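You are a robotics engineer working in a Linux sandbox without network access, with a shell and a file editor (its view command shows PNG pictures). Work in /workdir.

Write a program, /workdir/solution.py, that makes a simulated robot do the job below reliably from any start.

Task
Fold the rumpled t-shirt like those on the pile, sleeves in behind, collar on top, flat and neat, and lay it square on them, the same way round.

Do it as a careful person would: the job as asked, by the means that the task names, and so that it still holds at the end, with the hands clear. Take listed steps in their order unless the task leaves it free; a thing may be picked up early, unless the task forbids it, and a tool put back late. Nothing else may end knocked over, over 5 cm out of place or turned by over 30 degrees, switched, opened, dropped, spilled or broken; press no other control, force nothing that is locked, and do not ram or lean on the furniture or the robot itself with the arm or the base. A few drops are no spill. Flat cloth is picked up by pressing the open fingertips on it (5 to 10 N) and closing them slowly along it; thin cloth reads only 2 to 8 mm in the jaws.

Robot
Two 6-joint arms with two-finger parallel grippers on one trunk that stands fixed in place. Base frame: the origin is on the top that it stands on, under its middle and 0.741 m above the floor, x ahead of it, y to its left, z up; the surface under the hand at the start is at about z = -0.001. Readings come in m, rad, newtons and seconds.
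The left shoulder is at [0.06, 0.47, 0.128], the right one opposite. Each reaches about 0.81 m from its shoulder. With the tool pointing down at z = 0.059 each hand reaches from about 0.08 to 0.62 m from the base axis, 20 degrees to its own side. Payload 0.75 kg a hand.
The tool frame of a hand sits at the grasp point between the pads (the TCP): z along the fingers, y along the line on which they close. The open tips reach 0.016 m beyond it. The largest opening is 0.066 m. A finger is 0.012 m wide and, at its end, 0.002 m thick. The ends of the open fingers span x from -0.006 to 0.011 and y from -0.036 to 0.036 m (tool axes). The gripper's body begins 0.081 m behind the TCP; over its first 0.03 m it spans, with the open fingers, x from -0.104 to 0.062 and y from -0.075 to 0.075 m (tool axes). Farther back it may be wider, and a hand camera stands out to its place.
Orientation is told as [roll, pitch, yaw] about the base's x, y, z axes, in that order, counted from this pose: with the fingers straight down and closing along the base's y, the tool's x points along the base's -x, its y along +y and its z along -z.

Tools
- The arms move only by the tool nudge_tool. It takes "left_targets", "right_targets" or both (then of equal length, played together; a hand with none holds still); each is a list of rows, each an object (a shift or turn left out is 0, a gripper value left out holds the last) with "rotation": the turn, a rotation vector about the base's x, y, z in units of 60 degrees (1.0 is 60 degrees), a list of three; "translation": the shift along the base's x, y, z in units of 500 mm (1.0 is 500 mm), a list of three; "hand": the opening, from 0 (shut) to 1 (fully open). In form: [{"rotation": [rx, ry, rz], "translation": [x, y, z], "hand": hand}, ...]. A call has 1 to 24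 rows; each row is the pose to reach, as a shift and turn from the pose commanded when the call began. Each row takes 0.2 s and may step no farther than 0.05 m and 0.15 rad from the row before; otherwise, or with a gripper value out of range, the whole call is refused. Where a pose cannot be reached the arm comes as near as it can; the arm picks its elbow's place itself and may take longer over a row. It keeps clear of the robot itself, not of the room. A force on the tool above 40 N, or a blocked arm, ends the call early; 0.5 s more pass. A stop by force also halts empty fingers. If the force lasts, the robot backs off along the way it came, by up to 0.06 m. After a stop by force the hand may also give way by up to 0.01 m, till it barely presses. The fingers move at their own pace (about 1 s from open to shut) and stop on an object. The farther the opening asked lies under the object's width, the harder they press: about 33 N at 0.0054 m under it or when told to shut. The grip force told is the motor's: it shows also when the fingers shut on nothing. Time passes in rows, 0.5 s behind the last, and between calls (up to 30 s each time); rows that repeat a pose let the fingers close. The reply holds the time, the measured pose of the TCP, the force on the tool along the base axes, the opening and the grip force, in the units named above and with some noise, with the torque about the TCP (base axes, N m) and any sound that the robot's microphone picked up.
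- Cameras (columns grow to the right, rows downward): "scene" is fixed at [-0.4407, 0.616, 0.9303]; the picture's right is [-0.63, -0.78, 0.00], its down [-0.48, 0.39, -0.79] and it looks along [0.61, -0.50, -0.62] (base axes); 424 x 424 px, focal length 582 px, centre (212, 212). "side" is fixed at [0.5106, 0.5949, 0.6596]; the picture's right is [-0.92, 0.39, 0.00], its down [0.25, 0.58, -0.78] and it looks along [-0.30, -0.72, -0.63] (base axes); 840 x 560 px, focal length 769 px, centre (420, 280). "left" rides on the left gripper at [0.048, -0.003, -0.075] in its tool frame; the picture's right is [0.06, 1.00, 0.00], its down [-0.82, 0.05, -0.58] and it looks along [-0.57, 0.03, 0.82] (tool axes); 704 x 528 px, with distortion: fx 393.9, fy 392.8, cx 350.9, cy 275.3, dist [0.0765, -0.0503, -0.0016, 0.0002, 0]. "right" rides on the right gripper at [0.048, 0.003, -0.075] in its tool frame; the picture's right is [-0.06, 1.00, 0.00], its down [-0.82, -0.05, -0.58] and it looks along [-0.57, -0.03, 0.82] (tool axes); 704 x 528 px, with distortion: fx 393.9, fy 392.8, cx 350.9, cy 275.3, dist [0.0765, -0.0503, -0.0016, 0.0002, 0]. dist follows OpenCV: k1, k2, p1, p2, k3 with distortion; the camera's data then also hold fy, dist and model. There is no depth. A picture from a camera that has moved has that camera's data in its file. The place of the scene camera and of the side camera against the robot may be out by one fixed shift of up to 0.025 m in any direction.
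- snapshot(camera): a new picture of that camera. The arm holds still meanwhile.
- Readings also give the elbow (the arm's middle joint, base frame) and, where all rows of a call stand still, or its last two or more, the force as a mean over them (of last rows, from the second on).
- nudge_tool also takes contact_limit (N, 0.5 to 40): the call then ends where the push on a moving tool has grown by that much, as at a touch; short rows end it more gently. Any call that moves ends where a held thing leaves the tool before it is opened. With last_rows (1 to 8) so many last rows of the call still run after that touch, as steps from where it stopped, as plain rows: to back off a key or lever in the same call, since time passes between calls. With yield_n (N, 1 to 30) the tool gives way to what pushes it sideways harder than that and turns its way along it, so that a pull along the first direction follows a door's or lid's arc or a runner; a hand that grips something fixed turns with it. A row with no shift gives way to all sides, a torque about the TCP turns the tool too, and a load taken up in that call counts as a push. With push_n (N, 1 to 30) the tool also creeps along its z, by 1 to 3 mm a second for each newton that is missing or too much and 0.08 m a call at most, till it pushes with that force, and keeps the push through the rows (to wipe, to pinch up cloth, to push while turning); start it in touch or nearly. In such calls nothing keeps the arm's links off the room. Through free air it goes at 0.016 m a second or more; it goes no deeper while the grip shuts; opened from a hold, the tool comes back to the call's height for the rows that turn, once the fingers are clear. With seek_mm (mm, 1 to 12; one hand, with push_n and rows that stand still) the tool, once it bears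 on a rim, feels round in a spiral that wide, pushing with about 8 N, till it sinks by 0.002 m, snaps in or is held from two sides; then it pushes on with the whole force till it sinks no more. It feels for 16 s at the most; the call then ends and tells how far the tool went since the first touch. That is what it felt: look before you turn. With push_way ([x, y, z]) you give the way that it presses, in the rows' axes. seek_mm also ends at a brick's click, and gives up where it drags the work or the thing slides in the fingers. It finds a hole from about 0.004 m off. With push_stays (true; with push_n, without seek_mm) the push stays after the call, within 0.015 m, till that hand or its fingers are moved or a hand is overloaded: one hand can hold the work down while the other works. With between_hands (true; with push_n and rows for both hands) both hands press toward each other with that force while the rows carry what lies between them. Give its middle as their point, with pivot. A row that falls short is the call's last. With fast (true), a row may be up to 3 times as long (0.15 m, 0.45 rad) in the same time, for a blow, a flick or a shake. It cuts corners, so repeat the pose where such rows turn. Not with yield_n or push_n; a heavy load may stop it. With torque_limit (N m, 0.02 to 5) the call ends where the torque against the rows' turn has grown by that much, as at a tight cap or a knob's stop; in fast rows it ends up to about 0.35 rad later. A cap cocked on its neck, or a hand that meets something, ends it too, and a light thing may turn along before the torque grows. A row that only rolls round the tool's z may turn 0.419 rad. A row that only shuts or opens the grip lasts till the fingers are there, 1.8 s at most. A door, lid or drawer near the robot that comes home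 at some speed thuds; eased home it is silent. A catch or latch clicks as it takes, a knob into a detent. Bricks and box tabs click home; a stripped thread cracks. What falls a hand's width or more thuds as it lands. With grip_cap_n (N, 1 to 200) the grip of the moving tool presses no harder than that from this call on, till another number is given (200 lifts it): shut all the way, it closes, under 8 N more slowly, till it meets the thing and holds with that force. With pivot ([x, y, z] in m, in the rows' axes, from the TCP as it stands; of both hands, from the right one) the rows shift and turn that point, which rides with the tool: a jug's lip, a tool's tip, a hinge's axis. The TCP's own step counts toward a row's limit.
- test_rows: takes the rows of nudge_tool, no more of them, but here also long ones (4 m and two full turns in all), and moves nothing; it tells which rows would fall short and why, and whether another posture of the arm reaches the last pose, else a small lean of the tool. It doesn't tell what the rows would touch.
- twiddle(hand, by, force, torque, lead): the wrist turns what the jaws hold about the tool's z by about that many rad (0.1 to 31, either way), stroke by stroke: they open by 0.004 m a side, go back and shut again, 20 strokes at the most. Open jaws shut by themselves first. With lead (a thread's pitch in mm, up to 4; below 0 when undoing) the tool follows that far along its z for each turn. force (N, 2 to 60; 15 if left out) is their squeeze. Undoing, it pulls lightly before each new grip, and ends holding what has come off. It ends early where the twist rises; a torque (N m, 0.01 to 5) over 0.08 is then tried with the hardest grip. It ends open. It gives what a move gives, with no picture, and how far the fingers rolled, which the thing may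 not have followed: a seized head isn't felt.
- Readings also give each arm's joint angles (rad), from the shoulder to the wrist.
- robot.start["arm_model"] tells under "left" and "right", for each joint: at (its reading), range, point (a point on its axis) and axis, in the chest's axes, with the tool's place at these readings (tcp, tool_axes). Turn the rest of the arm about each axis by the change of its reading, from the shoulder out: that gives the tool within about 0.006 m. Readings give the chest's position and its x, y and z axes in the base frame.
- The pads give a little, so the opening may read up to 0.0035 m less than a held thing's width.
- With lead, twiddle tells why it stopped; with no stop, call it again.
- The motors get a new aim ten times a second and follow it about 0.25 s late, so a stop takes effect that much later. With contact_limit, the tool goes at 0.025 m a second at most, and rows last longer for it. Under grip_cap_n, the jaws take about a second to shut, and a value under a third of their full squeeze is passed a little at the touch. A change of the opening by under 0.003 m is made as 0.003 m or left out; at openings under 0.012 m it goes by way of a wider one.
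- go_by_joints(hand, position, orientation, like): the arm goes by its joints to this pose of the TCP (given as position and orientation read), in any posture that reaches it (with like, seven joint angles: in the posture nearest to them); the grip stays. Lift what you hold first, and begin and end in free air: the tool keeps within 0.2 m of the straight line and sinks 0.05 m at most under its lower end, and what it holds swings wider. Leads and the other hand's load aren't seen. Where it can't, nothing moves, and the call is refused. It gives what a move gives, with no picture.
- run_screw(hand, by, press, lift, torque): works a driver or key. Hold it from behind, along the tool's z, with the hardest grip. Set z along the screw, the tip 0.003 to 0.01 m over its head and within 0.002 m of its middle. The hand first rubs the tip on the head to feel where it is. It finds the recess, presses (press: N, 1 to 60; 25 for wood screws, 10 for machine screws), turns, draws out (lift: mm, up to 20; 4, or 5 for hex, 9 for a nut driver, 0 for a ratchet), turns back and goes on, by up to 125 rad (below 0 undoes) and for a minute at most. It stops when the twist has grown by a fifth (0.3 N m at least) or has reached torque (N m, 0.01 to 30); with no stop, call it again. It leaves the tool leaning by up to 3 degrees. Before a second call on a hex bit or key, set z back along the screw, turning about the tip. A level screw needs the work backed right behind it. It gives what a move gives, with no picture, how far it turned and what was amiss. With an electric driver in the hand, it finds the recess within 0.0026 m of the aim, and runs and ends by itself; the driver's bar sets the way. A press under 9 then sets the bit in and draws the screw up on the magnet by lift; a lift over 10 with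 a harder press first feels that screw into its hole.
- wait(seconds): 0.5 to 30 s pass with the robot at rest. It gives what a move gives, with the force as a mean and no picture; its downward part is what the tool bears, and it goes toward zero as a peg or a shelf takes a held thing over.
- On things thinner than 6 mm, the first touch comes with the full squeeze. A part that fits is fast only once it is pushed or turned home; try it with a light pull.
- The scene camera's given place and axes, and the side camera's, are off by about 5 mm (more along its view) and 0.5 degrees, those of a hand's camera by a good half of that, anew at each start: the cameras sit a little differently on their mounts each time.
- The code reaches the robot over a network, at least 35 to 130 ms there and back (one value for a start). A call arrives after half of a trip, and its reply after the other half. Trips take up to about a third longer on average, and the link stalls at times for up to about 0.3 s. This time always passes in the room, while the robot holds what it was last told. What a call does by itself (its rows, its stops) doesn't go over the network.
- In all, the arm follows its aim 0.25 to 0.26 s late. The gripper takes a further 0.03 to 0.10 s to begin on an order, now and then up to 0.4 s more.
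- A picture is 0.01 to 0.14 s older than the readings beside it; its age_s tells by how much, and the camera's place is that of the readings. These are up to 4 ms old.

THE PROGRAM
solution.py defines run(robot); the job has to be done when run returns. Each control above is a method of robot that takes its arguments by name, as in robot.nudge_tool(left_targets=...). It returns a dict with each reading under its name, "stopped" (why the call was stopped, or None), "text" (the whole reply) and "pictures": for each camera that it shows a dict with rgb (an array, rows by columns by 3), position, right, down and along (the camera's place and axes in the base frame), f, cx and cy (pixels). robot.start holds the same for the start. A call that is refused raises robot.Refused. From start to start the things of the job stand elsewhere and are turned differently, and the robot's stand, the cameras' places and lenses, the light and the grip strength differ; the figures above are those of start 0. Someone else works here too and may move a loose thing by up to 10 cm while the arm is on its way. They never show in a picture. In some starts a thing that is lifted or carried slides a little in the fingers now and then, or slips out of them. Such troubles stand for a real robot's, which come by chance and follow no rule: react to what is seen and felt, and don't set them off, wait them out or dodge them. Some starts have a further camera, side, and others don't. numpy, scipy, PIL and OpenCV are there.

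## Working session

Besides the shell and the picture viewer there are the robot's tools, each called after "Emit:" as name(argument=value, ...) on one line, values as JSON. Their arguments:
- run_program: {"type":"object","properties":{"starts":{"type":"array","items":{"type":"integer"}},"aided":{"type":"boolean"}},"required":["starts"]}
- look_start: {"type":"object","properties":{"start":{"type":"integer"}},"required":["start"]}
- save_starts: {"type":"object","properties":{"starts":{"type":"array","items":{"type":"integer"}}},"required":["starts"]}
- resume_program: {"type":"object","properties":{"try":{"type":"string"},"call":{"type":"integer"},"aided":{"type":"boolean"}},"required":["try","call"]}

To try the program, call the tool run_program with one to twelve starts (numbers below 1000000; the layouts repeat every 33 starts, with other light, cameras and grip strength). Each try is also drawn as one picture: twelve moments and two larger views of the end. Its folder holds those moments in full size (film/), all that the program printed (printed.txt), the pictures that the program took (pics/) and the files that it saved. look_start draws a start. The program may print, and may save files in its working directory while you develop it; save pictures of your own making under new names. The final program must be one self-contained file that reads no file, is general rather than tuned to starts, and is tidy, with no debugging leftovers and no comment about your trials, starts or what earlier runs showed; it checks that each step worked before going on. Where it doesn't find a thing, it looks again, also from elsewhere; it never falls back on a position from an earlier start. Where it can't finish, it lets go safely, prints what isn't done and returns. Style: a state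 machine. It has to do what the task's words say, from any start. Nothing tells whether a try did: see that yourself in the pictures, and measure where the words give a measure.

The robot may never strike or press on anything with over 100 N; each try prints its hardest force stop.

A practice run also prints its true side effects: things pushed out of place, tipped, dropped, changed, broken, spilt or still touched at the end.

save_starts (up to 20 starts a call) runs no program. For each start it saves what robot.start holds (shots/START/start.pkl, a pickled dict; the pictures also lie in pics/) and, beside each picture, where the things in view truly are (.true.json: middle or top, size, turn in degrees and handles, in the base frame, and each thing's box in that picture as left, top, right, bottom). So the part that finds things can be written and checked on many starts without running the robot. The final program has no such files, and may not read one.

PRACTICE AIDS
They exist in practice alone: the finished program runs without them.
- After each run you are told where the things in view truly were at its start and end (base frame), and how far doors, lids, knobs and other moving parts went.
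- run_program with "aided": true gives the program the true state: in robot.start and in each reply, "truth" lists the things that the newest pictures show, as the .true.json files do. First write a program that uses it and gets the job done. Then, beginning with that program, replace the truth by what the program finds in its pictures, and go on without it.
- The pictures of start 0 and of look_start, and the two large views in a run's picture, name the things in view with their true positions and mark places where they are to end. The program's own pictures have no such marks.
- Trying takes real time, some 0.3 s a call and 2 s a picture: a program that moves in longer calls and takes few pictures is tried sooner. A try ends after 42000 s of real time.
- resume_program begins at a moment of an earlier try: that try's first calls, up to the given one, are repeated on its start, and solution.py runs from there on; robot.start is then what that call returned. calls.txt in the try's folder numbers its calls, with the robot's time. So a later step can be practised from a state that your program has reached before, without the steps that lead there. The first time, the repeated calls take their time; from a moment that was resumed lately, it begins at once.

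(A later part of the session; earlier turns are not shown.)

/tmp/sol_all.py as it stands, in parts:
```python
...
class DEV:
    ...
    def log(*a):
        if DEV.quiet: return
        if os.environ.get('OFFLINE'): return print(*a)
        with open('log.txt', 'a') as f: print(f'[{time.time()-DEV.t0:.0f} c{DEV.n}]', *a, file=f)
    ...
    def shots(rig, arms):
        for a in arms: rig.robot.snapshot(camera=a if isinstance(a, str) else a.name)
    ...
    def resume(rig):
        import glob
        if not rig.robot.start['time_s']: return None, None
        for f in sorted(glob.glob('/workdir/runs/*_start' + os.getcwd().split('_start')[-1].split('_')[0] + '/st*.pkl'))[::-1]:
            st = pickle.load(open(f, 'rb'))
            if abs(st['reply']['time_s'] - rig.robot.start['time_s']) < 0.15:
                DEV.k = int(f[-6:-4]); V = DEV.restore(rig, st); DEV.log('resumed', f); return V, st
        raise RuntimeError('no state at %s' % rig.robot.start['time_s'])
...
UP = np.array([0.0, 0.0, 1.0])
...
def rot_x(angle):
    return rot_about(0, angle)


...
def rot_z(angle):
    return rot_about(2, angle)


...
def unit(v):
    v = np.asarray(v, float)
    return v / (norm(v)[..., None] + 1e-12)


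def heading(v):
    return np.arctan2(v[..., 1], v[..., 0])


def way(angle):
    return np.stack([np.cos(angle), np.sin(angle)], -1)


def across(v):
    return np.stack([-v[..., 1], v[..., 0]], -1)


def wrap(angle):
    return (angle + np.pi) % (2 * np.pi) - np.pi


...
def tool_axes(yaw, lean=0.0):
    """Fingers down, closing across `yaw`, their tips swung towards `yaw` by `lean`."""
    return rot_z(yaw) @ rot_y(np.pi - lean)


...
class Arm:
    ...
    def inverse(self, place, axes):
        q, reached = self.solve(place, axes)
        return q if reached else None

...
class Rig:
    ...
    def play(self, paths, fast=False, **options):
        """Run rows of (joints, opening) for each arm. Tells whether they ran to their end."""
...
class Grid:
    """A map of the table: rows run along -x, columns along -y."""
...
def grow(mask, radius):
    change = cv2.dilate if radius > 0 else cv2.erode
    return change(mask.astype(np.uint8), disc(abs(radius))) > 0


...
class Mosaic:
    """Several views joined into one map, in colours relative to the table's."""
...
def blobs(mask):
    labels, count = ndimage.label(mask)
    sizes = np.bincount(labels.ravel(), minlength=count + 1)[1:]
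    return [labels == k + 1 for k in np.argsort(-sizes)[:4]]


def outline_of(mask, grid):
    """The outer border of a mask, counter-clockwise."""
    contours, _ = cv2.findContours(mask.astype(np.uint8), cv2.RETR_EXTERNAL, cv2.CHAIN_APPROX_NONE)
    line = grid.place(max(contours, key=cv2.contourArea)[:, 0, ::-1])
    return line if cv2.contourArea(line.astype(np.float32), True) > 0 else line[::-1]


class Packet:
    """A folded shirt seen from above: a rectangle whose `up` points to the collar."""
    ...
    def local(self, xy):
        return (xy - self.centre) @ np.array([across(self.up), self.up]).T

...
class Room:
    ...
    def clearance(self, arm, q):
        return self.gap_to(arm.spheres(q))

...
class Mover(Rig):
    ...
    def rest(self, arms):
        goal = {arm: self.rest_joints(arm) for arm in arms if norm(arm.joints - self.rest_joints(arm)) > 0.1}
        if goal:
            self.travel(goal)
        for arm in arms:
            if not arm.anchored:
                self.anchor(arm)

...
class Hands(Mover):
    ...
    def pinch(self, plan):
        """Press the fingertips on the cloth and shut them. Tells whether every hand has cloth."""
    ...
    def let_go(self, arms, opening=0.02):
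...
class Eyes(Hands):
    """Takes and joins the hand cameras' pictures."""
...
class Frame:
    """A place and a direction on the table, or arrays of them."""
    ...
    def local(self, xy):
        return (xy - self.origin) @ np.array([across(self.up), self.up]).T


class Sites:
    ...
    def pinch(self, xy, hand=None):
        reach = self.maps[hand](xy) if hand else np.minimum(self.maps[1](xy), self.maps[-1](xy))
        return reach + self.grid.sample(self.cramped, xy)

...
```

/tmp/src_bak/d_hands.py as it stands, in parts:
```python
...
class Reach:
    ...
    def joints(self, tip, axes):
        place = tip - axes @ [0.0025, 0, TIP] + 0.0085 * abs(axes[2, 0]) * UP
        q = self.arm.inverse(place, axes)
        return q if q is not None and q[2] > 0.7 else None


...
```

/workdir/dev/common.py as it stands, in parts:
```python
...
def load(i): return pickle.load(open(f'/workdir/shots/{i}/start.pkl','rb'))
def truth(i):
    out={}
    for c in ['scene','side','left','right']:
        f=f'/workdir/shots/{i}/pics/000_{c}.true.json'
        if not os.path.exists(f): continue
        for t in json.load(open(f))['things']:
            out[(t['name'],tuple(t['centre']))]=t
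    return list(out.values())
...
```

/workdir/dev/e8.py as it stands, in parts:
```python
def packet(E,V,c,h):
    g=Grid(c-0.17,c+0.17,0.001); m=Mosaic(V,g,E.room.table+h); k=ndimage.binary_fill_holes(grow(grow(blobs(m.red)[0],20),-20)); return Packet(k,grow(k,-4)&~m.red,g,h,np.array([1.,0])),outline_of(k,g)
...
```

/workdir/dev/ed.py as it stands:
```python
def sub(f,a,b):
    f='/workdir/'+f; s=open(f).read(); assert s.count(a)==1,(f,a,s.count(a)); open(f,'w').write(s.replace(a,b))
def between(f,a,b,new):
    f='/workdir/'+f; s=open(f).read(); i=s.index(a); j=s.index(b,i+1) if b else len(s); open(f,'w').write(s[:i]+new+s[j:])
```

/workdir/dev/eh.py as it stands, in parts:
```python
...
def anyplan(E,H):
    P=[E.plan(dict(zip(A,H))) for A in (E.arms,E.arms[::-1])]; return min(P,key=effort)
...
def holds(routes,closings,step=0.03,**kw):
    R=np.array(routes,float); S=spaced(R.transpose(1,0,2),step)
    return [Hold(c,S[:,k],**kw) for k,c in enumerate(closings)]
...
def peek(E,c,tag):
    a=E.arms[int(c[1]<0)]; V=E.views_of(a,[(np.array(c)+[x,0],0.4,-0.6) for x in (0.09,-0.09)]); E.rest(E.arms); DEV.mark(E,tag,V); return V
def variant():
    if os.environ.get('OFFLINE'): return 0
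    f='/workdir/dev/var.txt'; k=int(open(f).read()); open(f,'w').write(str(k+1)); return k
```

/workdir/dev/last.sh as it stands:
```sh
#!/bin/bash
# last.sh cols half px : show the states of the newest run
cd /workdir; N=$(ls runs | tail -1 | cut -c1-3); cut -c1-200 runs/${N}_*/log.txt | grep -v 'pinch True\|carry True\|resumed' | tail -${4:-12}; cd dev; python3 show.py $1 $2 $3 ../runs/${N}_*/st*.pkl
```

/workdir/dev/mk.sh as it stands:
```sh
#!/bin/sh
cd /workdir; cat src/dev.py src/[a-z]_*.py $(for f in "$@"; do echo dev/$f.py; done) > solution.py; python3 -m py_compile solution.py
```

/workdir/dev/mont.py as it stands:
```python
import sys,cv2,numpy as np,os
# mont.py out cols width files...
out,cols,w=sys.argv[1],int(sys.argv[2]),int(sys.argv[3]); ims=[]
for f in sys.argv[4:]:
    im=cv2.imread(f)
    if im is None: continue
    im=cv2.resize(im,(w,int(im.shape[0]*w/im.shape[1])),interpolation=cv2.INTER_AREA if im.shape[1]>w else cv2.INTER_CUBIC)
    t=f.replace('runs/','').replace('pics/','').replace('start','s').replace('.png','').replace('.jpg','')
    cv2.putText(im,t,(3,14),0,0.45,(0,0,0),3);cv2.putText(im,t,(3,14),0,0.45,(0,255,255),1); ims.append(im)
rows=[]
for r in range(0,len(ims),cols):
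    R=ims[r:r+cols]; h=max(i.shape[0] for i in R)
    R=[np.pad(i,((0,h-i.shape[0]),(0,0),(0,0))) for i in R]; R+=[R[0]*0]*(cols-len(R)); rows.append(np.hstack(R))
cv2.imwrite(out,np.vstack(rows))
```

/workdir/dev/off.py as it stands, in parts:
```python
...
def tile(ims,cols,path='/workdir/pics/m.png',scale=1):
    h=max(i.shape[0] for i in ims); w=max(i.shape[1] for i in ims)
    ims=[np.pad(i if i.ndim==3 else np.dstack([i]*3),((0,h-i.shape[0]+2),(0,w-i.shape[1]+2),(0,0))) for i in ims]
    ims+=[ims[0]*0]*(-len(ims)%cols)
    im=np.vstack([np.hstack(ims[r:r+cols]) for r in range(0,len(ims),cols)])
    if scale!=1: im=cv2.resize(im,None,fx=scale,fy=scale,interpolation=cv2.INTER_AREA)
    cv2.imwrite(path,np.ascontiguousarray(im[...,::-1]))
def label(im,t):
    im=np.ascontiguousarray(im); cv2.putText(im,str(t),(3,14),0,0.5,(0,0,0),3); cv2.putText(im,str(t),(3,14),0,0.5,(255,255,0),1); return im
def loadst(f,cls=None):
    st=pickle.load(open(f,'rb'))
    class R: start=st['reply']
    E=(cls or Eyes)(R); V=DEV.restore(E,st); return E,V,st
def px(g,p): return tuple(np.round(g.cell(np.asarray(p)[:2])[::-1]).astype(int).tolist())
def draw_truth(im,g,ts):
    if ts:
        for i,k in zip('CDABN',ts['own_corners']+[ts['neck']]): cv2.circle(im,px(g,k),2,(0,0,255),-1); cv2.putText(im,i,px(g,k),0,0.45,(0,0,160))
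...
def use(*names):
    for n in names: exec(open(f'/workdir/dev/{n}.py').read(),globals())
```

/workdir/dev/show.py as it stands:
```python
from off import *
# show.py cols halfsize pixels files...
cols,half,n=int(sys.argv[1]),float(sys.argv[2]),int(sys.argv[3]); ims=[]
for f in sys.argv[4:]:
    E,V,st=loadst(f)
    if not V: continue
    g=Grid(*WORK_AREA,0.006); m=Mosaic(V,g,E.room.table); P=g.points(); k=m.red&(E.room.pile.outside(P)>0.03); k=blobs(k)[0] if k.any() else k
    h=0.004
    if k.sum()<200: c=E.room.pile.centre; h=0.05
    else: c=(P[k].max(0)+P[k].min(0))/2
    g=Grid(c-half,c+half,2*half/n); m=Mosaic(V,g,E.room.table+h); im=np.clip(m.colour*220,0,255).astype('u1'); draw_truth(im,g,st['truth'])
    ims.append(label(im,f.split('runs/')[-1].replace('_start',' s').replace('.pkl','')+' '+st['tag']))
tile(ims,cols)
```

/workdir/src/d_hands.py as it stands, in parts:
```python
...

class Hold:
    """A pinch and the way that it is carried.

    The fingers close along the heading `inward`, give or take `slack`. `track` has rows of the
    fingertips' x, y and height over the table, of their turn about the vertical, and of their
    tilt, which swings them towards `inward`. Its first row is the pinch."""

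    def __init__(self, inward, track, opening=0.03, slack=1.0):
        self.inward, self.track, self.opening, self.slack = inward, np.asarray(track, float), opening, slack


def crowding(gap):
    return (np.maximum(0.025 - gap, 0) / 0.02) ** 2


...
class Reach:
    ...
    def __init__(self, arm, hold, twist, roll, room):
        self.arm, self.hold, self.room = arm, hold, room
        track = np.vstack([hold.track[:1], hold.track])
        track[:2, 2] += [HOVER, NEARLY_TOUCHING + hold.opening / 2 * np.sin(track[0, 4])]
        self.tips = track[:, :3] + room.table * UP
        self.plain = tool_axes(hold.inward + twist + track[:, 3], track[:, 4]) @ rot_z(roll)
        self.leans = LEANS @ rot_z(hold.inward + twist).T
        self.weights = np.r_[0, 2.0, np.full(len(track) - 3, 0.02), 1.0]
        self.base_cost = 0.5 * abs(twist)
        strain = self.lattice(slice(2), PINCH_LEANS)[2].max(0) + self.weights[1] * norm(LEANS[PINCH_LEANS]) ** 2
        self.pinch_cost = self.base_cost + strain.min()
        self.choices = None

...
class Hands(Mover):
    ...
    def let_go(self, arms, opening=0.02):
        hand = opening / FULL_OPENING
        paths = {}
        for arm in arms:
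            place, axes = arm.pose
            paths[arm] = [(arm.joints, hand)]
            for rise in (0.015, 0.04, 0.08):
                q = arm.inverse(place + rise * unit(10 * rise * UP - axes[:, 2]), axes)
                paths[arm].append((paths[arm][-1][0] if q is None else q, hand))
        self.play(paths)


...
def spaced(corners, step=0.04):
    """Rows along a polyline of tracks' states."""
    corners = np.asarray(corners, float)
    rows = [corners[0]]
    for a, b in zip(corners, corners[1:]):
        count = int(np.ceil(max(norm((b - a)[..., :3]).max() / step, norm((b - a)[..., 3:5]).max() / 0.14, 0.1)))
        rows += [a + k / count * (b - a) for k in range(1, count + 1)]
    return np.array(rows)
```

View /workdir/pics/m.png

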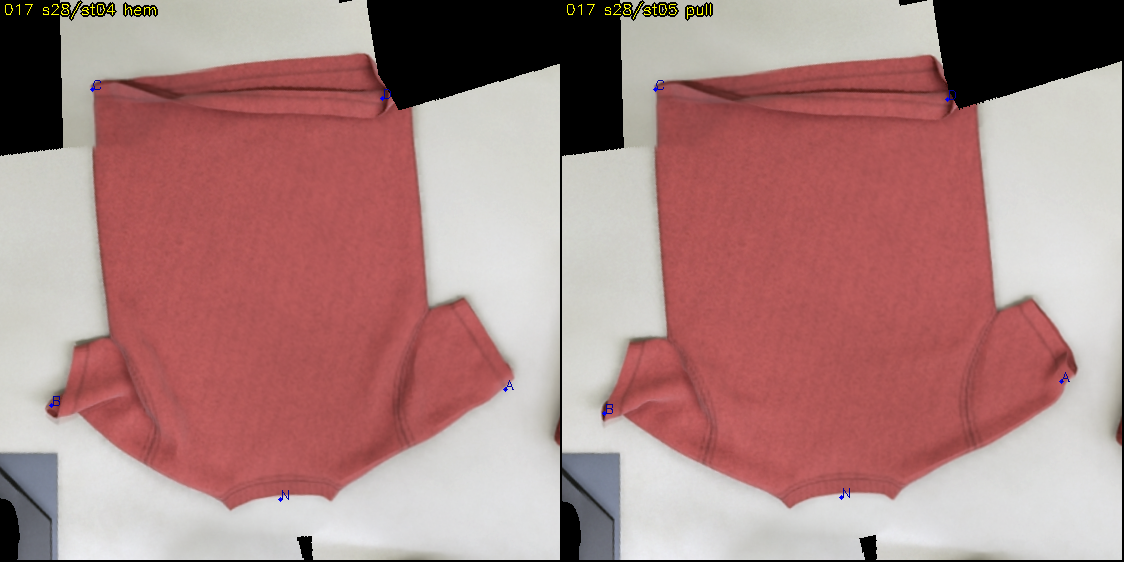

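```bash
cd /workdir/dev && cat > e10.py <<'E'
F=Frame([0.547,0.169],unit([-0.997,-0.07]))
def half():
    return [holds([arc(F(s*0.148,0.012),F.up,0.185,0.1,-0.65,0.022) for s in (1,-1)],[heading(F.up)-s*0.5 for s in (1,-1)],slack=0.3,opening=0.036)]
def side(s,u,v,t0=0,z=0.03,op=0.03,c=0.085):
    d=-s*across(F.up); return [holds([arc(F(s*u,v),d,u-c,t0,-0.65,z)],[heading(d)],slack=0.4,opening=op)]
@DEV.guard
def run(robot):
    E=Eyes(robot); V,_=DEV.resume(E)
    do(E,half()); peek(E,F(0,0.3),'half')
    do(E,side(1,0.222,0.318)); do(E,side(-1,0.15,0.225,0.3,0.03,0.04)); peek(E,F(0,0.3),'sides')
E
python3 - <<'E'
import off,time; off.use('eh','e10')
from off import *
E,V,st=loadst('/workdir/runs/017_start28/st04.pkl')
for h in (half(),side(1,0.222,0.318),side(-1,0.15,0.225,0.3,0.03,0.04)):
    t=time.time(); do(E,h); print(time.time()-t,h[0][0].track[0])
E
./mk.sh eh e10
```

```text
plan [('left', np.float64(0.15)), ('right', np.float64(1.05))]
0.14279603958129883 [0.545 0.021 0.    0.    0.1  ]
plan [('left', np.float64(0.25))]
0.1166226863861084 [ 0.245 -0.075  0.     0.     0.   ]
plan [('left', np.float64(0.05))]
0.014845609664916992 [0.312 0.303 0.    0.    0.3  ]
```

Emit:
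resume_program(try="017_start28", call=117, aided=true)

```text
start 28: the program ran to its end; ended at 316 s after 43 calls; force stops 0; side effects: none; picture: runs/027_start28/film.png
truly, at the start (base frame, m): red t-shirt middle [0.245, 0.22, 0.02], its own corners (two of the hem, then the upper outer ends) [[0.197, 0.192, 0.001], [0.248, 0.226, 0.0], [0.283, 0.161, -0.001], [0.19, 0.33, 0.0]], the middle of its top edge [0.287, 0.259, 0.0], 22% lying open; folded red t-shirt middle [0.246, -0.245, 0.029], turned -105.0 degrees; folded red t-shirt middle [0.256, -0.249, 0.008], turned -108.0 degrees
truly, at the end (base frame, m): red t-shirt middle [0.241, 0.166, 0.012], its own corners (two of the hem, then the upper outer ends) [[0.175, 0.284, 0.015], [0.162, 0.094, 0.022], [0.204, 0.186, 0.023], [0.293, 0.322, 0.003]], the middle of its top edge [0.129, 0.138, 0.0], 32% lying open; folded red t-shirt middle [0.246, -0.245, 0.029], turned -105.0 degrees; folded red t-shirt middle [0.256, -0.249, 0.008], turned -108.0 degrees
```

```bash
cd /workdir && dev/last.sh 2 0.26 520
```

```text
[87 c135] MARK 5 half t 267.7
[256 c160] MARK 6 sides t 315.9
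```

View /workdir/pics/m.png

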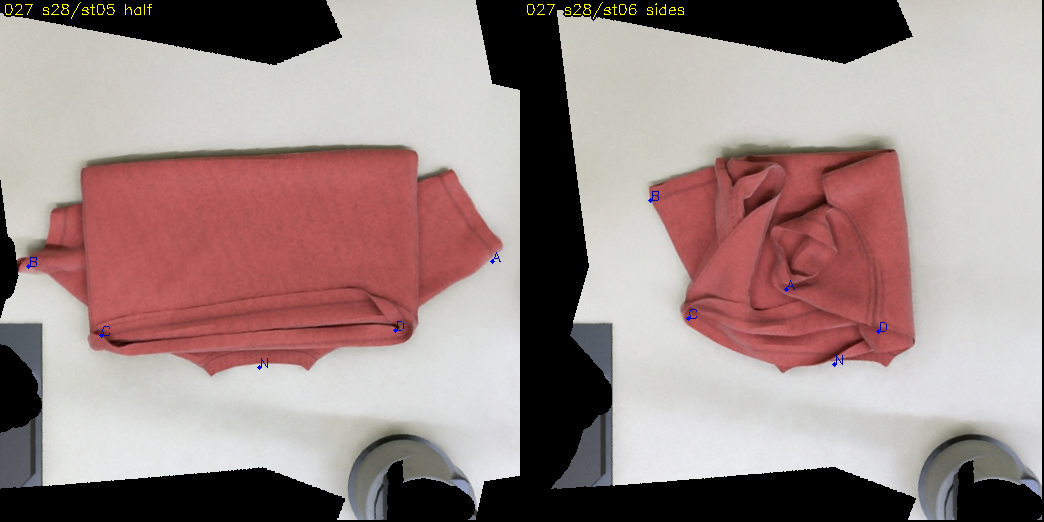

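```bash
cd /workdir/dev && cat > /tmp/p.py <<'E'
from ed import *
between('dev/e10.py','@DEV.guard',None,'''def packet(E,V,c,h):
    g=Grid(c-0.17,c+0.17,0.001); m=Mosaic(V,g,E.room.table+h); k=ndimage.binary_fill_holes(grow(grow(blobs(m.red)[0],20),-20)); return Packet(k,grow(k,-4)&~m.red,g,h,F.up),outline_of(k,g)
def flip(E,V,s=-1,ang=0.9):
    K,C0=packet(E,V,F(0,0.31),0.012); Q=E.room.pile; d=s*K.up; D=s*Q.up; t=wrap(heading(-D)-heading(d)); R=[]; H=[]; DEV.log(K.size,K.up,K.fill)
    for u in (-1,1):
        o=unit(d+u*across(d)); p=C0[(C0@o).argmax()]-0.02*o; l=K.local(p); e=Q.centre-l[0]*across(Q.up)+l[1]*Q.up; H.append(heading(-d)+u*ang); T=t+u*(np.pi-2*ang)
        R.append([[*p,0,0,0.3],[*(p-0.04*d),0.1,0,0.2],[*(p-0.14*d),0.2,0,0.1],[*(p-0.18*d),0.28,0,0],[*(e-0.23*D),0.27,t,0],[*(e-0.22*D),0.26,t,0],[*(e-0.15*D),0.21,t,-0.1],[*(e-0.04*D),0.12,t,-0.3],[*e,0.065,t,-0.5]])
    return [holds(R,H,0.04,slack=0.3,opening=0.046)]
@DEV.guard
def run(robot):
    E=Eyes(robot); V,_=DEV.resume(E)
    do(E,side(1,0.222,0.318)); do(E,side(-1,0.222,0.318,z=0.035)); V=peek(E,F(0,0.3),'sides')
    do(E,flip(E,V,-1,0.5)); DEV.shots(E,['scene']); peek(E,E.room.pile.centre,'carry')
''')
E
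python3 - < /tmp/p.py; ./mk.sh eh e10
```

```text
(no output)
```

Emit:
resume_program(try="027_start28", call=135, aided=true)

```text
start 28: the program ran to its end; ended at 354 s after 45 calls; force stops 0; side effects: none; picture: runs/028_start28/film.png
truly, at the start (base frame, m): red t-shirt middle [0.245, 0.22, 0.02], its own corners (two of the hem, then the upper outer ends) [[0.197, 0.192, 0.001], [0.248, 0.226, 0.0], [0.283, 0.161, -0.001], [0.19, 0.33, 0.0]], the middle of its top edge [0.287, 0.259, 0.0], 22% lying open; folded red t-shirt middle [0.246, -0.245, 0.029], turned -105.0 degrees; folded red t-shirt middle [0.256, -0.249, 0.008], turned -108.0 degrees
truly, at the end (base frame, m): red t-shirt middle [0.188, -0.27, 0.037], its own corners (two of the hem, then the upper outer ends) [[0.329, -0.182, 0.044], [0.185, -0.343, 0.014], [0.201, -0.265, 0.041], [0.323, -0.15, 0.007]], the middle of its top edge [0.261, -0.364, 0.029], 35% lying open; folded red t-shirt middle [0.246, -0.245, 0.029], turned -105.0 degrees; folded red t-shirt middle [0.256, -0.249, 0.008], turned -108.0 degrees
```

```bash
cd /workdir && dev/last.sh 2 0.2 500
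```

```text
[228 c151] pinch False [0.0]
[240 c152] carry False
[263 c160] MARK 6 sides t 316.6
[263 c160] [0.265 0.214] [-0.998 -0.055] 0.9329774397029806
[480 c180] MARK 7 carry t 354.0
```

View /workdir/pics/m.png

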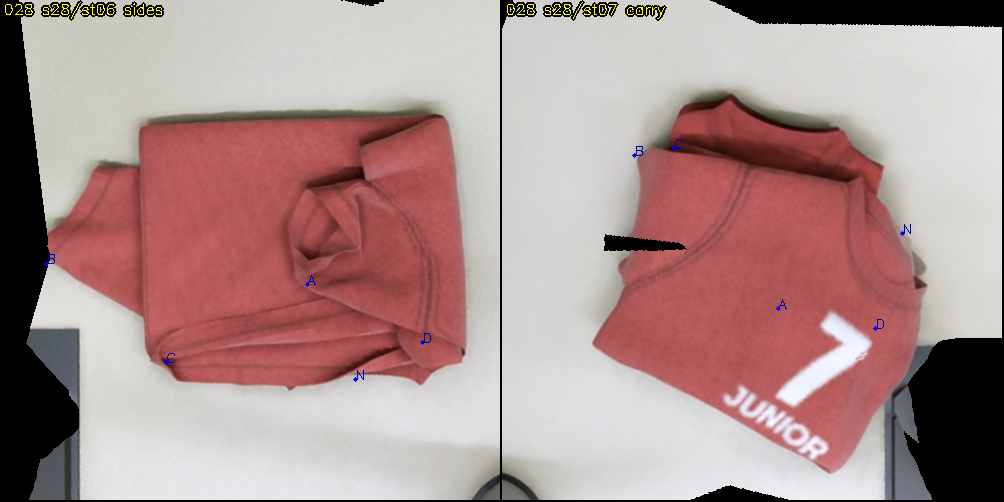

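```bash
cd /workdir/dev && cat > /tmp/p.py <<'E'
from ed import *
sub('dev/e10.py',"do(E,side(1,0.222,0.318)); do(E,side(-1,0.222,0.318,z=0.035))","u,v=F.local(DEV.truth['own_corners'][3][:2]); DEV.log(u,v); do(E,side(-1,-u-0.012,v-0.005,z=0.035))")
E
python3 - < /tmp/p.py; ./mk.sh eh e10
```

```text
(no output)
```

Emit:
resume_program(try="028_start28", call=160, aided=true)

```text
start 28: the program ran to its end; ended at 385 s after 36 calls; force stops 0; side effects: none; picture: runs/029_start28/film.png
truly, at the start (base frame, m): red t-shirt middle [0.245, 0.22, 0.02], its own corners (two of the hem, then the upper outer ends) [[0.197, 0.192, 0.001], [0.248, 0.226, 0.0], [0.283, 0.161, -0.001], [0.19, 0.33, 0.0]], the middle of its top edge [0.287, 0.259, 0.0], 22% lying open; folded red t-shirt middle [0.246, -0.245, 0.029], turned -105.0 degrees; folded red t-shirt middle [0.256, -0.249, 0.008], turned -108.0 degrees
truly, at the end (base frame, m): red t-shirt middle [0.18, -0.245, 0.051], its own corners (two of the hem, then the upper outer ends) [[0.258, -0.276, 0.045], [0.209, -0.327, 0.057], [0.211, -0.243, 0.042], [0.22, -0.165, 0.05]], the middle of its top edge [0.268, -0.308, 0.052], 25% lying open; folded red t-shirt middle [0.246, -0.245, 0.029], turned -105.0 degrees; folded red t-shirt middle [0.256, -0.249, 0.008], turned -108.0 degrees
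```

```bash
cd /workdir && dev/last.sh 2 0.2 500; cp pics/m.png pics/m1.png; python3 - <<'E'
import cv2,glob,numpy as np,pickle
a=cv2.imread('pics/m1.png'); b=cv2.imread(glob.glob('runs/029_start28/pics/*scene.png')[0])[190:330,225:365]
cv2.imwrite('pics/m.png',np.hstack([a,cv2.resize(b,(502,502),interpolation=cv2.INTER_CUBIC)]))
for f in sorted(glob.glob('runs/029_start28/st*.pkl')): print(pickle.load(open(f,'rb'))['truth'])
E
```

```text
[173 c160] -0.23915949710823303 0.3080060631588814
[299 c175] MARK 7 sides t 345.4
[299 c175] [0.183 0.218] [-0.998 -0.06 ] 0.9332821676251515
[534 c196] MARK 8 carry t 384.7
{'name': 'red t-shirt', 'centre': [0.239, 0.15, 0.013], 'corners': [[0.125, 0.229, 0.017], [0.139, 0.065, 0.025], [0.336, 0.071, 0.013], [0.334, 0.24, 0.015]], 'top_z': 0.038, 'own_corners': [[0.144, 0.213, 0.017], [0.157, 0.089, 0.021], [0.209, 0.178, 0.024], [0.247, 0.121, 0.027]], 'lies_open': 0.26, 'neck': [0.13, 0.146, 0.0]}
{'name': 'red t-shirt', 'centre': [0.18, -0.245, 0.051], 'corners': [[0.064, -0.276, 0.032], [0.253, -0.359, 0.046], [0.293, -0.213, 0.054], [0.135, -0.124, 0.054]], 'top_z': 0.08, 'own_corners': [[0.258, -0.276, 0.045], [0.209, -0.327, 0.057], [0.211, -0.243, 0.042], [0.22, -0.165, 0.05]], 'lies_open': 0.25, 'neck': [0.268, -0.308, 0.052]}
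```

View /workdir/pics/m.png

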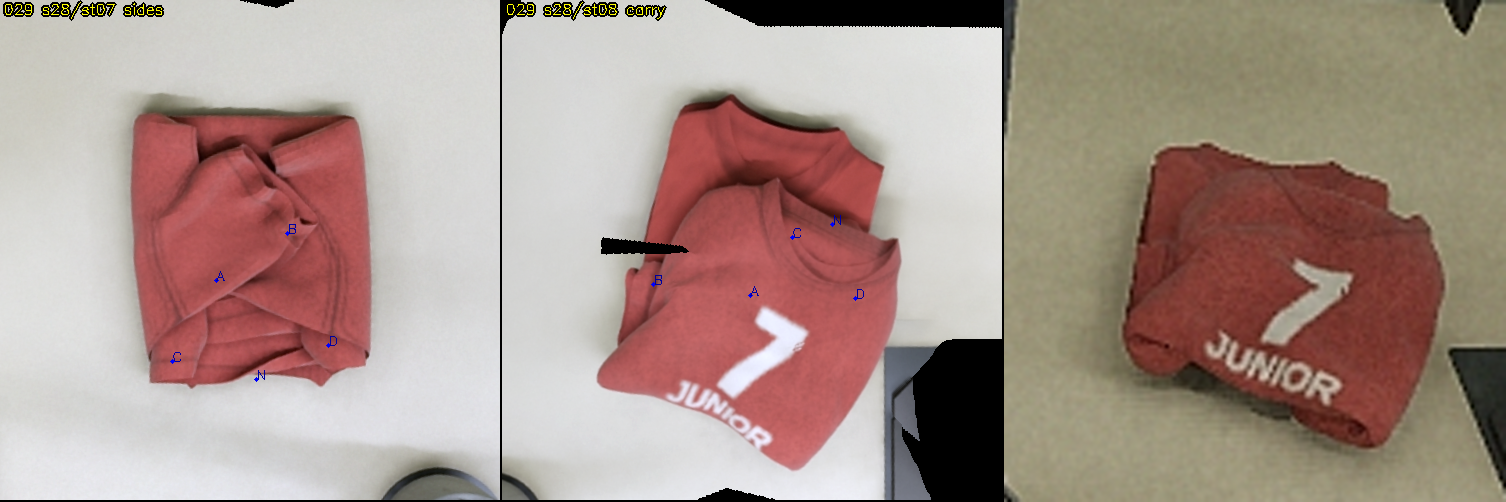

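```bash
cd /workdir
cat runs/029_start28/log.txt | cut -c1-200; grep -n 'c1[78][0-9]' runs/029_start28/moves.txt | cut -c1-270 | tail -11; ls runs/029_start28/film runs/029_start28/pics | tr '\n' ' '; python3 dev/mont.py pics/m.png 4 380 $(ls runs/029_start28/pics/*.png | tail -7 | head -4) runs/029_start28/film/0[6-9]*.png
```

```text
[173 c160] resumed /workdir/runs/028_start28/st06.pkl
[173 c160] -0.23915949710823303 0.3080060631588814
[247 c166] pinch True [0.0027]
[277 c167] carry True
[299 c175] MARK 7 sides t 345.4
[299 c175] [0.183 0.218] [-0.998 -0.06 ] 0.9332821676251515
[357 c183] pinch True [0.007, 0.0074]
[489 c186] carry True
[534 c196] MARK 8 carry t 384.7
9:[296 c173] t 341.8 5 {} | l [0.154 0.148 0.31 ] err [ 6. -2. -6.] F [4.2, -5.0, 3.5] op 1.00 0.0659 0.1
10:[299 c175] t 345.4 14 {} | l [0.267 0.383 0.241] err [ 1. -3. -4.] F [4.0, -4.3, 2.7] op 1.00 0.0659 0.0
11:[302 c176] t 350.1 17 {} | l [0.326 0.229 0.089] err [-1.  5. -5.] F [-3.1, 3.3, 0.9] op 0.70 0.046 0.0 | r [0.326 0.079 0.094] err [ -5.  -4. -13.] F [-10.0, -14.5, -1.7] op 0.70 0.046 0.1
12:[309 c177] t 351.6 4 {} | l [0.326 0.229 0.028] err [ 0.  3. -2.] F [1.0, 0.5, 3.3] op 0.70 0.046 0.0 | r [0.326 0.079 0.034] err [-3. -2. -6.] F [1.2, 1.1, 3.9] op 0.70 0.046 0.1
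13:[329 c178] t 353.6 7 {'push_n': 5, 'push_way': [0, 0, -1]} | l [0.326 0.229 0.028] err [-0.  3. -7.] F [-1.4, 1.6, 9.2] op 0.70 0.0456 0.1 | r [0.326 0.079 0.034] err [-3. -2. -8.] F [1.1, 2.2, 8.5] op 0.70 0.0456 0.3
14:[353 c181] t 355.7 1 {} | l [0.326 0.229 0.017] err [-4. -1.  4.] F [2.7, -1.6, 11.4] op 0.00 0.007 33.6 | r [0.326 0.079 0.022] err [-5.  0.  3.] F [3.5, 7.2, 5.3] op 0.00 0.0074 20.9
15:[367 c184] t 356.8 1 {} | l [0.313 0.228 0.047] err [ 0.  1. -5.] F [6.4, -5.8, -2.4] op 0.00 0.0062 33.1 | r [0.312 0.079 0.052] err [ -3.  -4. -15.] F [7.9, 15.0, -1.8] op 0.00 0.007 19.8
16:[428 c185] t 362.2 24 {} | l [ 0.308 -0.052  0.285] err [-0.  2. -8.] F [-5.0, 7.5, -3.8] op 0.00 0.0062 32.9 | r [ 0.289 -0.204  0.288] err [-1.  3.  1.] F [6.3, 7.2, 4.7] op 0.00 0.007 19.7
17:[489 c186] t 367.6 24 {} | l [ 0.17  -0.14   0.076] err [ 4.  0. -9.] F [3.8, -9.7, 0.9] op 0.00 0.0059 33.4 | r [ 0.142 -0.287  0.077] err [ 1. -0.  9.] F [1.6, 3.2, 3.7] op 0.00 0.0066 18.8
18:[511 c187] t 369.3 4 {} | l [ 0.169 -0.106  0.149] err [ -6.  -0. -19.] F [0.3, -6.6, -2.4] op 0.30 0.0199 0.1 | r [ 0.132 -0.268  0.153] err [ 2. -4.  0.] F [1.4, -1.0, -4.6] op 0.30 0.0199 0.1
19:[527 c188] t 373.5 18 {} | l [0.267 0.383 0.241] err [ 1. -1. -0.] F [4.7, -3.9, 2.5] op 1.00 0.0659 0.1 | r [ 0.263 -0.378  0.24 ] err [-3. -1.  0.] F [-0.8, 1.3, -3.7] op 1.00 0.0659 0.1
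runs/029_start28/film: 00_264s.png 01_281s.png 02_281s.png 03_297s.png 04_313s.png 05_331s.png 06_331s.png 07_350s.png 08_369s.png 09_375s.png 10_375s.png 11_385s.png  runs/029_start28/pics: 203_left.json 203_left.png 205_left.json 205_left.png 212_left.json 212_left.png 214_left.json 214_left.png 220_left.json 220_left.png 221_right.json 221_right.png 223_left.json 223_left.png 224_right.json 224_right.png 233_scene.json 233_scene.png 235_right.json 235_right.png 237_right.json 237_right.png 
```

View /workdir/pics/m.png

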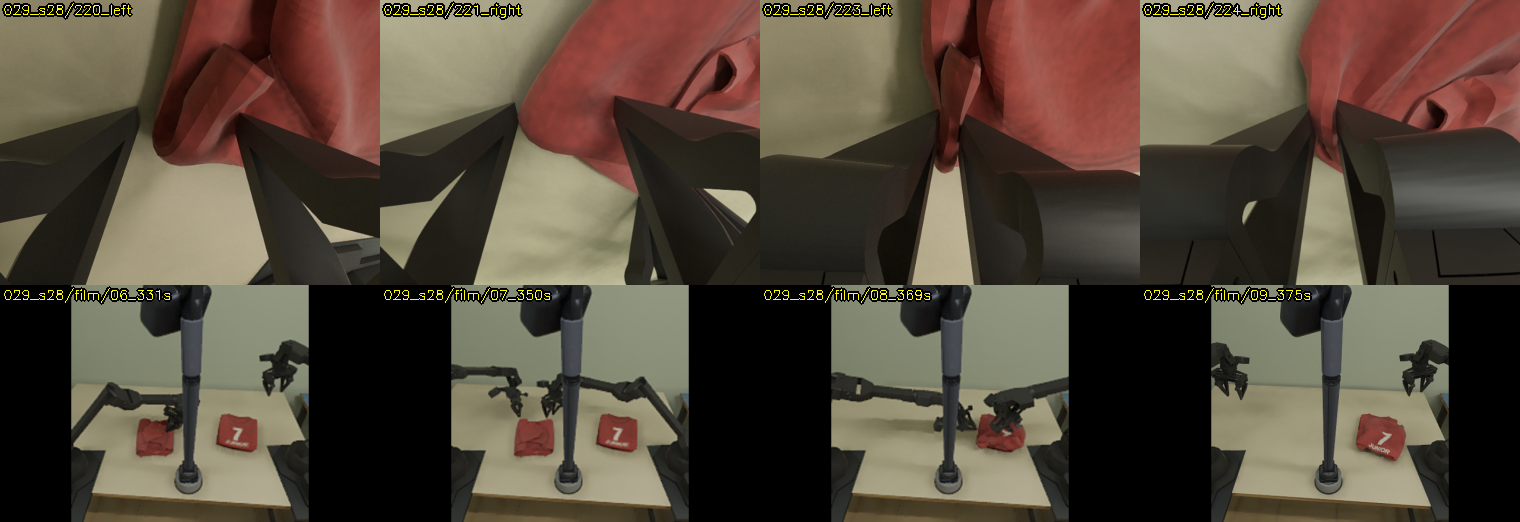

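```bash
cd /workdir/dev && ls ../shots/28/pics | tr '\n' ' ' && cat > /tmp/p.py <<'E'
from ed import *
between('dev/e10.py','        R.append([[*p,0,0,0.3]',None,'''        r=0.2; R.append([[*p,0,0,0.3],[*(p-0.03*d),0.1,0,0.2],[*(p-0.1*d),0.18,0,0.1],[*(p-0.18*d),0.22,0,0],[*(p-0.18*d),0.28,0,0],[*(e-0.22*D),0.28,t,0]]+[[*(e-(0.22-r*np.sin(a)-0.02*a/1.57)*D),0.045+r*np.cos(a)+0.012*a,t,-0.35*a] for a in np.linspace(0,1.57,10)])
    return [holds(R,H,0.045,slack=0.3,opening=0.046)]
@DEV.guard
def run(robot):
    E=Eyes(robot); V,_=DEV.resume(E)
    P=anyplan(E,flip(E,V,-1,0.5)[0]); E.pinch(P)
    for a,b in ((2,-10),(-10,-9),(-9,-7),(-7,-5),(-5,-2),(-2,None)):
        E.play({r.arm:[(q,0.0) for q in r.joints[a:b]] for r in P}); DEV.shots(E,['scene']); DEV.log(DEV.truth['neck'],DEV.truth['own_corners'])
    E.let_go(list(E.arms)); E.rest(E.arms); DEV.shots(E,['scene']); peek(E,E.room.pile.centre,'carry')
''')
E
python3 - < /tmp/p.py; ./mk.sh eh e10; python3 - <<'E'
import off,time; off.use('eh','e10')
from off import *
E,V,st=loadst('/workdir/runs/029_start28/st07.pkl'); H=flip(E,V,-1,0.5); do(E,H); print(H[0][0].track[-11:])
E
```

```text
000_left.json 000_left.png 000_left.true.json 000_right.json 000_right.png 000_right.true.json 000_scene.json 000_scene.png 000_scene.true.json 000_side.json 000_side.png 000_side.true.json [0.183 0.218] [-0.998 -0.06 ] 0.9332821676251515
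plan [('right', np.float64(0.49)), ('left', np.float64(2.08))]
[[ 0.361 -0.347  0.28  -0.326  0.   ]
 [ 0.361 -0.347  0.245 -0.326  0.   ]
 [ 0.325 -0.337  0.244 -0.326 -0.061]
 [ 0.291 -0.328  0.237 -0.326 -0.122]
 [ 0.258 -0.319  0.225 -0.326 -0.183]
 [ 0.228 -0.311  0.207 -0.326 -0.244]
 [ 0.203 -0.304  0.184 -0.326 -0.305]
 [ 0.181 -0.298  0.158 -0.326 -0.366]
 [ 0.165 -0.294  0.128 -0.326 -0.427]
 [ 0.154 -0.291  0.097 -0.326 -0.488]
 [ 0.149 -0.289  0.064 -0.326 -0.549]]
```

Emit:
resume_program(try="029_start28", call=175, aided=true)

```text
start 28: the program ran to its end; ended at 392 s after 31 calls; force stops 0; side effects: none; picture: runs/030_start28/film.png
truly, at the start (base frame, m): red t-shirt middle [0.245, 0.22, 0.02], its own corners (two of the hem, then the upper outer ends) [[0.197, 0.192, 0.001], [0.248, 0.226, 0.0], [0.283, 0.161, -0.001], [0.19, 0.33, 0.0]], the middle of its top edge [0.287, 0.259, 0.0], 22% lying open; folded red t-shirt middle [0.246, -0.245, 0.029], turned -105.0 degrees; folded red t-shirt middle [0.256, -0.249, 0.008], turned -108.0 degrees
truly, at the end (base frame, m): red t-shirt middle [0.138, -0.246, 0.038], its own corners (two of the hem, then the upper outer ends) [[0.226, -0.269, 0.041], [0.164, -0.32, 0.03], [0.16, -0.236, 0.041], [0.16, -0.17, 0.047]], the middle of its top edge [0.226, -0.311, 0.058], 23% lying open; folded red t-shirt middle [0.246, -0.245, 0.029], turned -105.0 degrees; folded red t-shirt middle [0.256, -0.249, 0.008], turned -108.0 degrees
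```

```bash
cd /workdir && dev/last.sh 2 0.2 378; python3 - <<'E'
import cv2,glob,numpy as np,pickle
a=cv2.imread('pics/m.png'); B=[cv2.resize(cv2.imread(f)[140:330,200:390],(380,380),interpolation=cv2.INTER_CUBIC) for f in sorted(glob.glob('runs/030_start28/pics/*scene.png'))]+[a]
cv2.imwrite('pics/m.png',np.vstack([np.hstack(B[:4]),np.hstack(B[4:8])]))
E
```

```text
[89 c175] [0.183 0.218] [-0.998 -0.06 ] 0.9332821676251515
[208 c186] [0.349, -0.328, 0.105] [[0.336, -0.274, 0.11], [0.289, -0.349, 0.144], [0.339, -0.274, 0.179], [0.327, -0.217, 0.182]]
[221 c188] [0.348, -0.319, 0.072] [[0.336, -0.258, 0.08], [0.289, -0.342, 0.11], [0.342, -0.269, 0.148], [0.33, -0.212, 0.155]]
[232 c190] [0.268, -0.322, 0.06] [[0.262, -0.258, 0.057], [0.214, -0.33, 0.105], [0.279, -0.269, 0.127], [0.261, -0.2, 0.13]]
[246 c192] [0.254, -0.316, 0.047] [[0.24, -0.266, 0.044], [0.165, -0.312, 0.069], [0.218, -0.25, 0.1], [0.207, -0.184, 0.1]]
[264 c194] [0.245, -0.308, 0.052] [[0.229, -0.269, 0.043], [0.166, -0.318, 0.038], [0.166, -0.228, 0.041], [0.171, -0.171, 0.051]]
[286 c196] [0.24, -0.308, 0.053] [[0.228, -0.269, 0.043], [0.166, -0.32, 0.034], [0.168, -0.227, 0.04], [0.16, -0.175, 0.042]]
[376 c206] MARK 8 carry t 391.6Traceback (most recent call last):
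  File "<stdin>", line 3, in <module>
    return _nx.concatenate(arrs, 0, dtype=dtype, casting=casting)
           ~~~~~~~~~~~~~~~^^^^^^^^^^^^^^^^^^^^^^^^^^^^^^^^^^^^^^^
ValueError: all the input array dimensions except for the concatenation axis must match exactly, but along dimension 1, the array at index 0 has size 1520 and the array at index 1 has size 1900
```

View /workdir/pics/m.png

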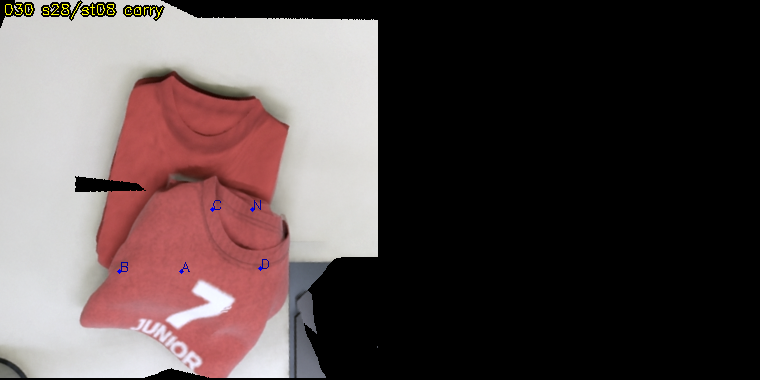

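```bash
cd /workdir && python3 - <<'E'
import cv2,glob,numpy as np,pickle
B=[cv2.resize(cv2.imread(f)[150:330,205:385],(400,400),interpolation=cv2.INTER_CUBIC) for f in sorted(glob.glob('runs/030_start28/pics/*scene.png'))]
cv2.imwrite('pics/m.png',np.hstack([B[0],B[2],B[3],B[5]]))
E
```

```text
(no output)
```

View /workdir/pics/m.png

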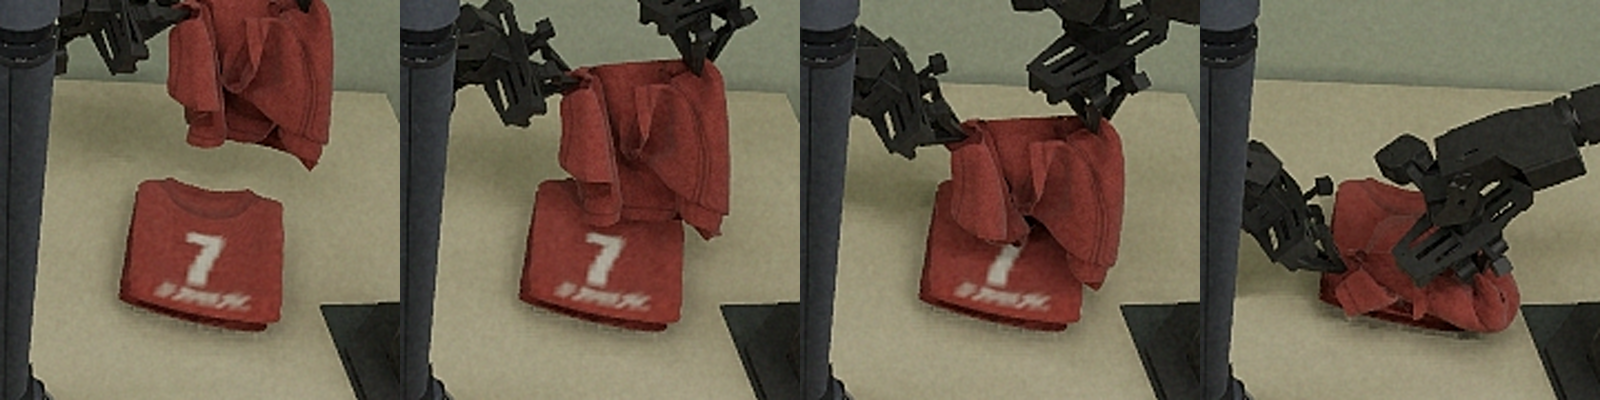

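```bash
cd /workdir/dev && cat > /tmp/p.py <<'E'
from ed import *
between('src/d_hands.py','class Hold:','def crowding','''class Hold:
    """A pinch and the way that it is carried.

    `track` has rows of the fingertips' x, y and height over the table, of their turn about the vertical,
    of their tilt, which swings them towards the heading `inward`, of their splay, which swings them to the
    right of it, and of their twist. Its first row is the pinch. Untwisted, the fingers close along `inward`;
    they may be twisted by `slack` more or less. `stiffness` tells how much their attitude matters on the way."""

    def __init__(self, inward, track, opening=0.03, slack=1.0, stiffness=0.02):
        self.inward, self.opening, self.slack, self.stiffness = inward, opening, slack, stiffness
        self.track = np.pad(np.asarray(track, float), ((0, 0), (0, 7 - len(track[0]))))


''')
sub('src/d_hands.py','tool_axes(hold.inward + twist + track[:, 3], track[:, 4]) @ rot_z(roll)','(tool_axes(hold.inward + track[:, 3], track[:, 4]) @ rot_x(track[:, 5])\n                      @ rot_z(roll - twist - track[:, 6]))')
sub('src/d_hands.py','rot_z(hold.inward + twist).T','rot_z(hold.inward + twist + track[0, 6]).T')
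sub('src/d_hands.py','len(track) - 3, 0.02)','len(track) - 3, hold.stiffness)')
sub('src/d_hands.py','[..., 3:5]','[..., 3:]')
between('dev/e10.py','def flip',None,'''def flip(E,V,u0,twist,splay,drag):
    K,C0=packet(E,V,F(0,0.31),0.012); Q=E.room.pile; A=Frame(K.centre-K.up*K.size[1]/2,K.up); B=Frame(Q.centre-Q.up*K.size[1]/2,Q.up); t=wrap(heading(-Q.up)-heading(K.up)); R=[]; L=K.size[1]; r=L-0.035
    for s in (-1,1):
        u=s*u0; S=s*splay
        a=[[*A(u,0.017),0,0,0.3,0 if twist else S,-s*twist],[*A(u,0.05),0.09,0,0.3,S,0],[*A(u,0.12),0.16,0,0.2,S,0],[*A(u,0.19),0.2,0,0,S,0],[*A(u,0.19),0.25,0,0,S,0],[*B(-u,L+drag+0.01),0.25,t,0,S,0]]
        if drag>0.03: b=[(L+drag,0.19,-0.2),(L+0.02,0.13,-0.6),(L-0.06,0.1,-0.9),(0.035,0.065,-1.0)]
        else: b=[(L+drag+0.01,0.24,0),(L+drag,0.04+r,-0.1),(L+drag-0.04,0.02+r,-0.3),(L-0.1,0.155,-0.6),(0.06,0.1,-0.85),(0.035,0.065,-1.0)]
        R.append(a+[[*B(-u,v),z,t,k,S,0] for v,z,k in b])
    return [holds(R,[heading(K.up)]*2,0.035,slack=0.0,opening=0.046,stiffness=0.3)]
J=[(0.055,0,0.6,0.01),(0.055,0,0.6,0.08),(0.073,0.7,0.7,0.01)]
@DEV.guard
def run(robot):
    E=Eyes(robot); V,_=DEV.resume(E)
    P=anyplan(E,flip(E,V,*J[variant()])[0]); E.pinch(P)
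    for a,b in ((2,-12),(-12,-7),(-7,-4),(-4,None)):
        E.play({r.arm:[(q,0.0) for q in r.joints[a:b]] for r in P}); DEV.shots(E,['scene']); DEV.log(DEV.truth['neck'],DEV.truth['own_corners'])
    E.let_go(list(E.arms),0.03); E.rest(E.arms); DEV.shots(E,['scene']); peek(E,E.room.pile.centre,'carry')
''')
sub('src/d_hands.py','''            for rise in (0.015, 0.04, 0.08):
                q = arm.inverse(place + rise * unit(10 * rise * UP - axes[:, 2]), axes)
                paths[arm].append((paths[arm][-1][0] if q is None else q, hand))''','''            for back, rise in ((0.02, 0.0), (0.04, 0.005), (0.05, 0.04)):
                q = arm.inverse(place + rise * UP - back * axes[:, 2], axes)
                clear = q is not None and self.room.clearance(arm, q) > -0.005
                paths[arm].append((q if clear else paths[arm][-1][0], hand))''')
E
python3 - < /tmp/p.py; ./mk.sh eh e10; echo 0 > var.txt; python3 - <<'E'
import off,time; off.use('eh','e10')
from off import *
E,V,st=loadst('/workdir/runs/029_start28/st07.pkl')
for j in J: do(E,flip(E,V,*j))
E
cat > sc.py <<'E'
from off import *
ims=[]
for n in sys.argv[1:]:
    d=glob.glob(f'../runs/{n}_*')[0]
    ims+=[cv2.resize(cv2.imread(f)[150:330,205:385,::-1],(300,300),interpolation=cv2.INTER_CUBIC) for f in sorted(glob.glob(d+'/pics/*scene.png'))]
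    E,V,st=loadst(sorted(glob.glob(d+'/st*.pkl'))[-1]); Q=E.room.pile; g=Grid(Q.centre-0.17,Q.centre+0.17,0.34/300); im=np.clip(Mosaic(V,g,0.05).colour*220,0,255).astype('u1'); draw_truth(im,g,st['truth'])
    cv2.polylines(im,[np.array([px(g,Frame(Q.centre,Q.up)(a*0.0945,b*0.1145)) for a,b in ((1,1),(1,-1),(-1,-1),(-1,1))])],True,(0,160,0)); ims.append(label(im,st['truth']['top_z']))
tile(ims,6)
E
```

```text
plan [('right', np.float64(0.69)), ('left', np.float64(2.3))]
no planTraceback (most recent call last):
  File "<stdin>", line 4, in <module>
  File "<string>", line 12, in do
off.Trouble: no plan
```

```bash
cd /workdir/dev && sed -i 's/J=\[.*/J=[(0.055,0,0.6,0.01),(0.073,0.7,0.7,0.01),(0.055,0,0.6,0.04)]/' e10.py && ./mk.sh eh e10 && python3 - <<'E'
import off,time; off.use('eh','e10')
from off import *
E,V,st=loadst('/workdir/runs/029_start28/st07.pkl')
for j in J: do(E,flip(E,V,*j))
E
```

```text
plan [('right', np.float64(0.69)), ('left', np.float64(2.3))]
plan [('left', np.float64(1.63)), ('right', np.float64(1.19))]
plan [('right', np.float64(0.81)), ('left', np.float64(3.44))]
```

Emit:
resume_program(try="029_start28", call=175, aided=true)

```text
start 28: the program ran to its end; ended at 385 s after 27 calls; force stops 0; side effects: none; picture: runs/031_start28/film.png
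truly, at the start (base frame, m): red t-shirt middle [0.245, 0.22, 0.02], its own corners (two of the hem, then the upper outer ends) [[0.197, 0.192, 0.001], [0.248, 0.226, 0.0], [0.283, 0.161, -0.001], [0.19, 0.33, 0.0]], the middle of its top edge [0.287, 0.259, 0.0], 22% lying open; folded red t-shirt middle [0.246, -0.245, 0.029], turned -105.0 degrees; folded red t-shirt middle [0.256, -0.249, 0.008], turned -108.0 degrees
truly, at the end (base frame, m): red t-shirt middle [0.238, -0.246, 0.056], its own corners (two of the hem, then the upper outer ends) [[0.317, -0.266, 0.05], [0.288, -0.321, 0.043], [0.272, -0.238, 0.061], [0.26, -0.2, 0.047]], the middle of its top edge [0.334, -0.287, 0.053], 25% lying open; folded red t-shirt middle [0.245, -0.243, 0.029], turned -106.0 degrees; folded red t-shirt middle [0.255, -0.247, 0.008], turned -108.0 degrees
```

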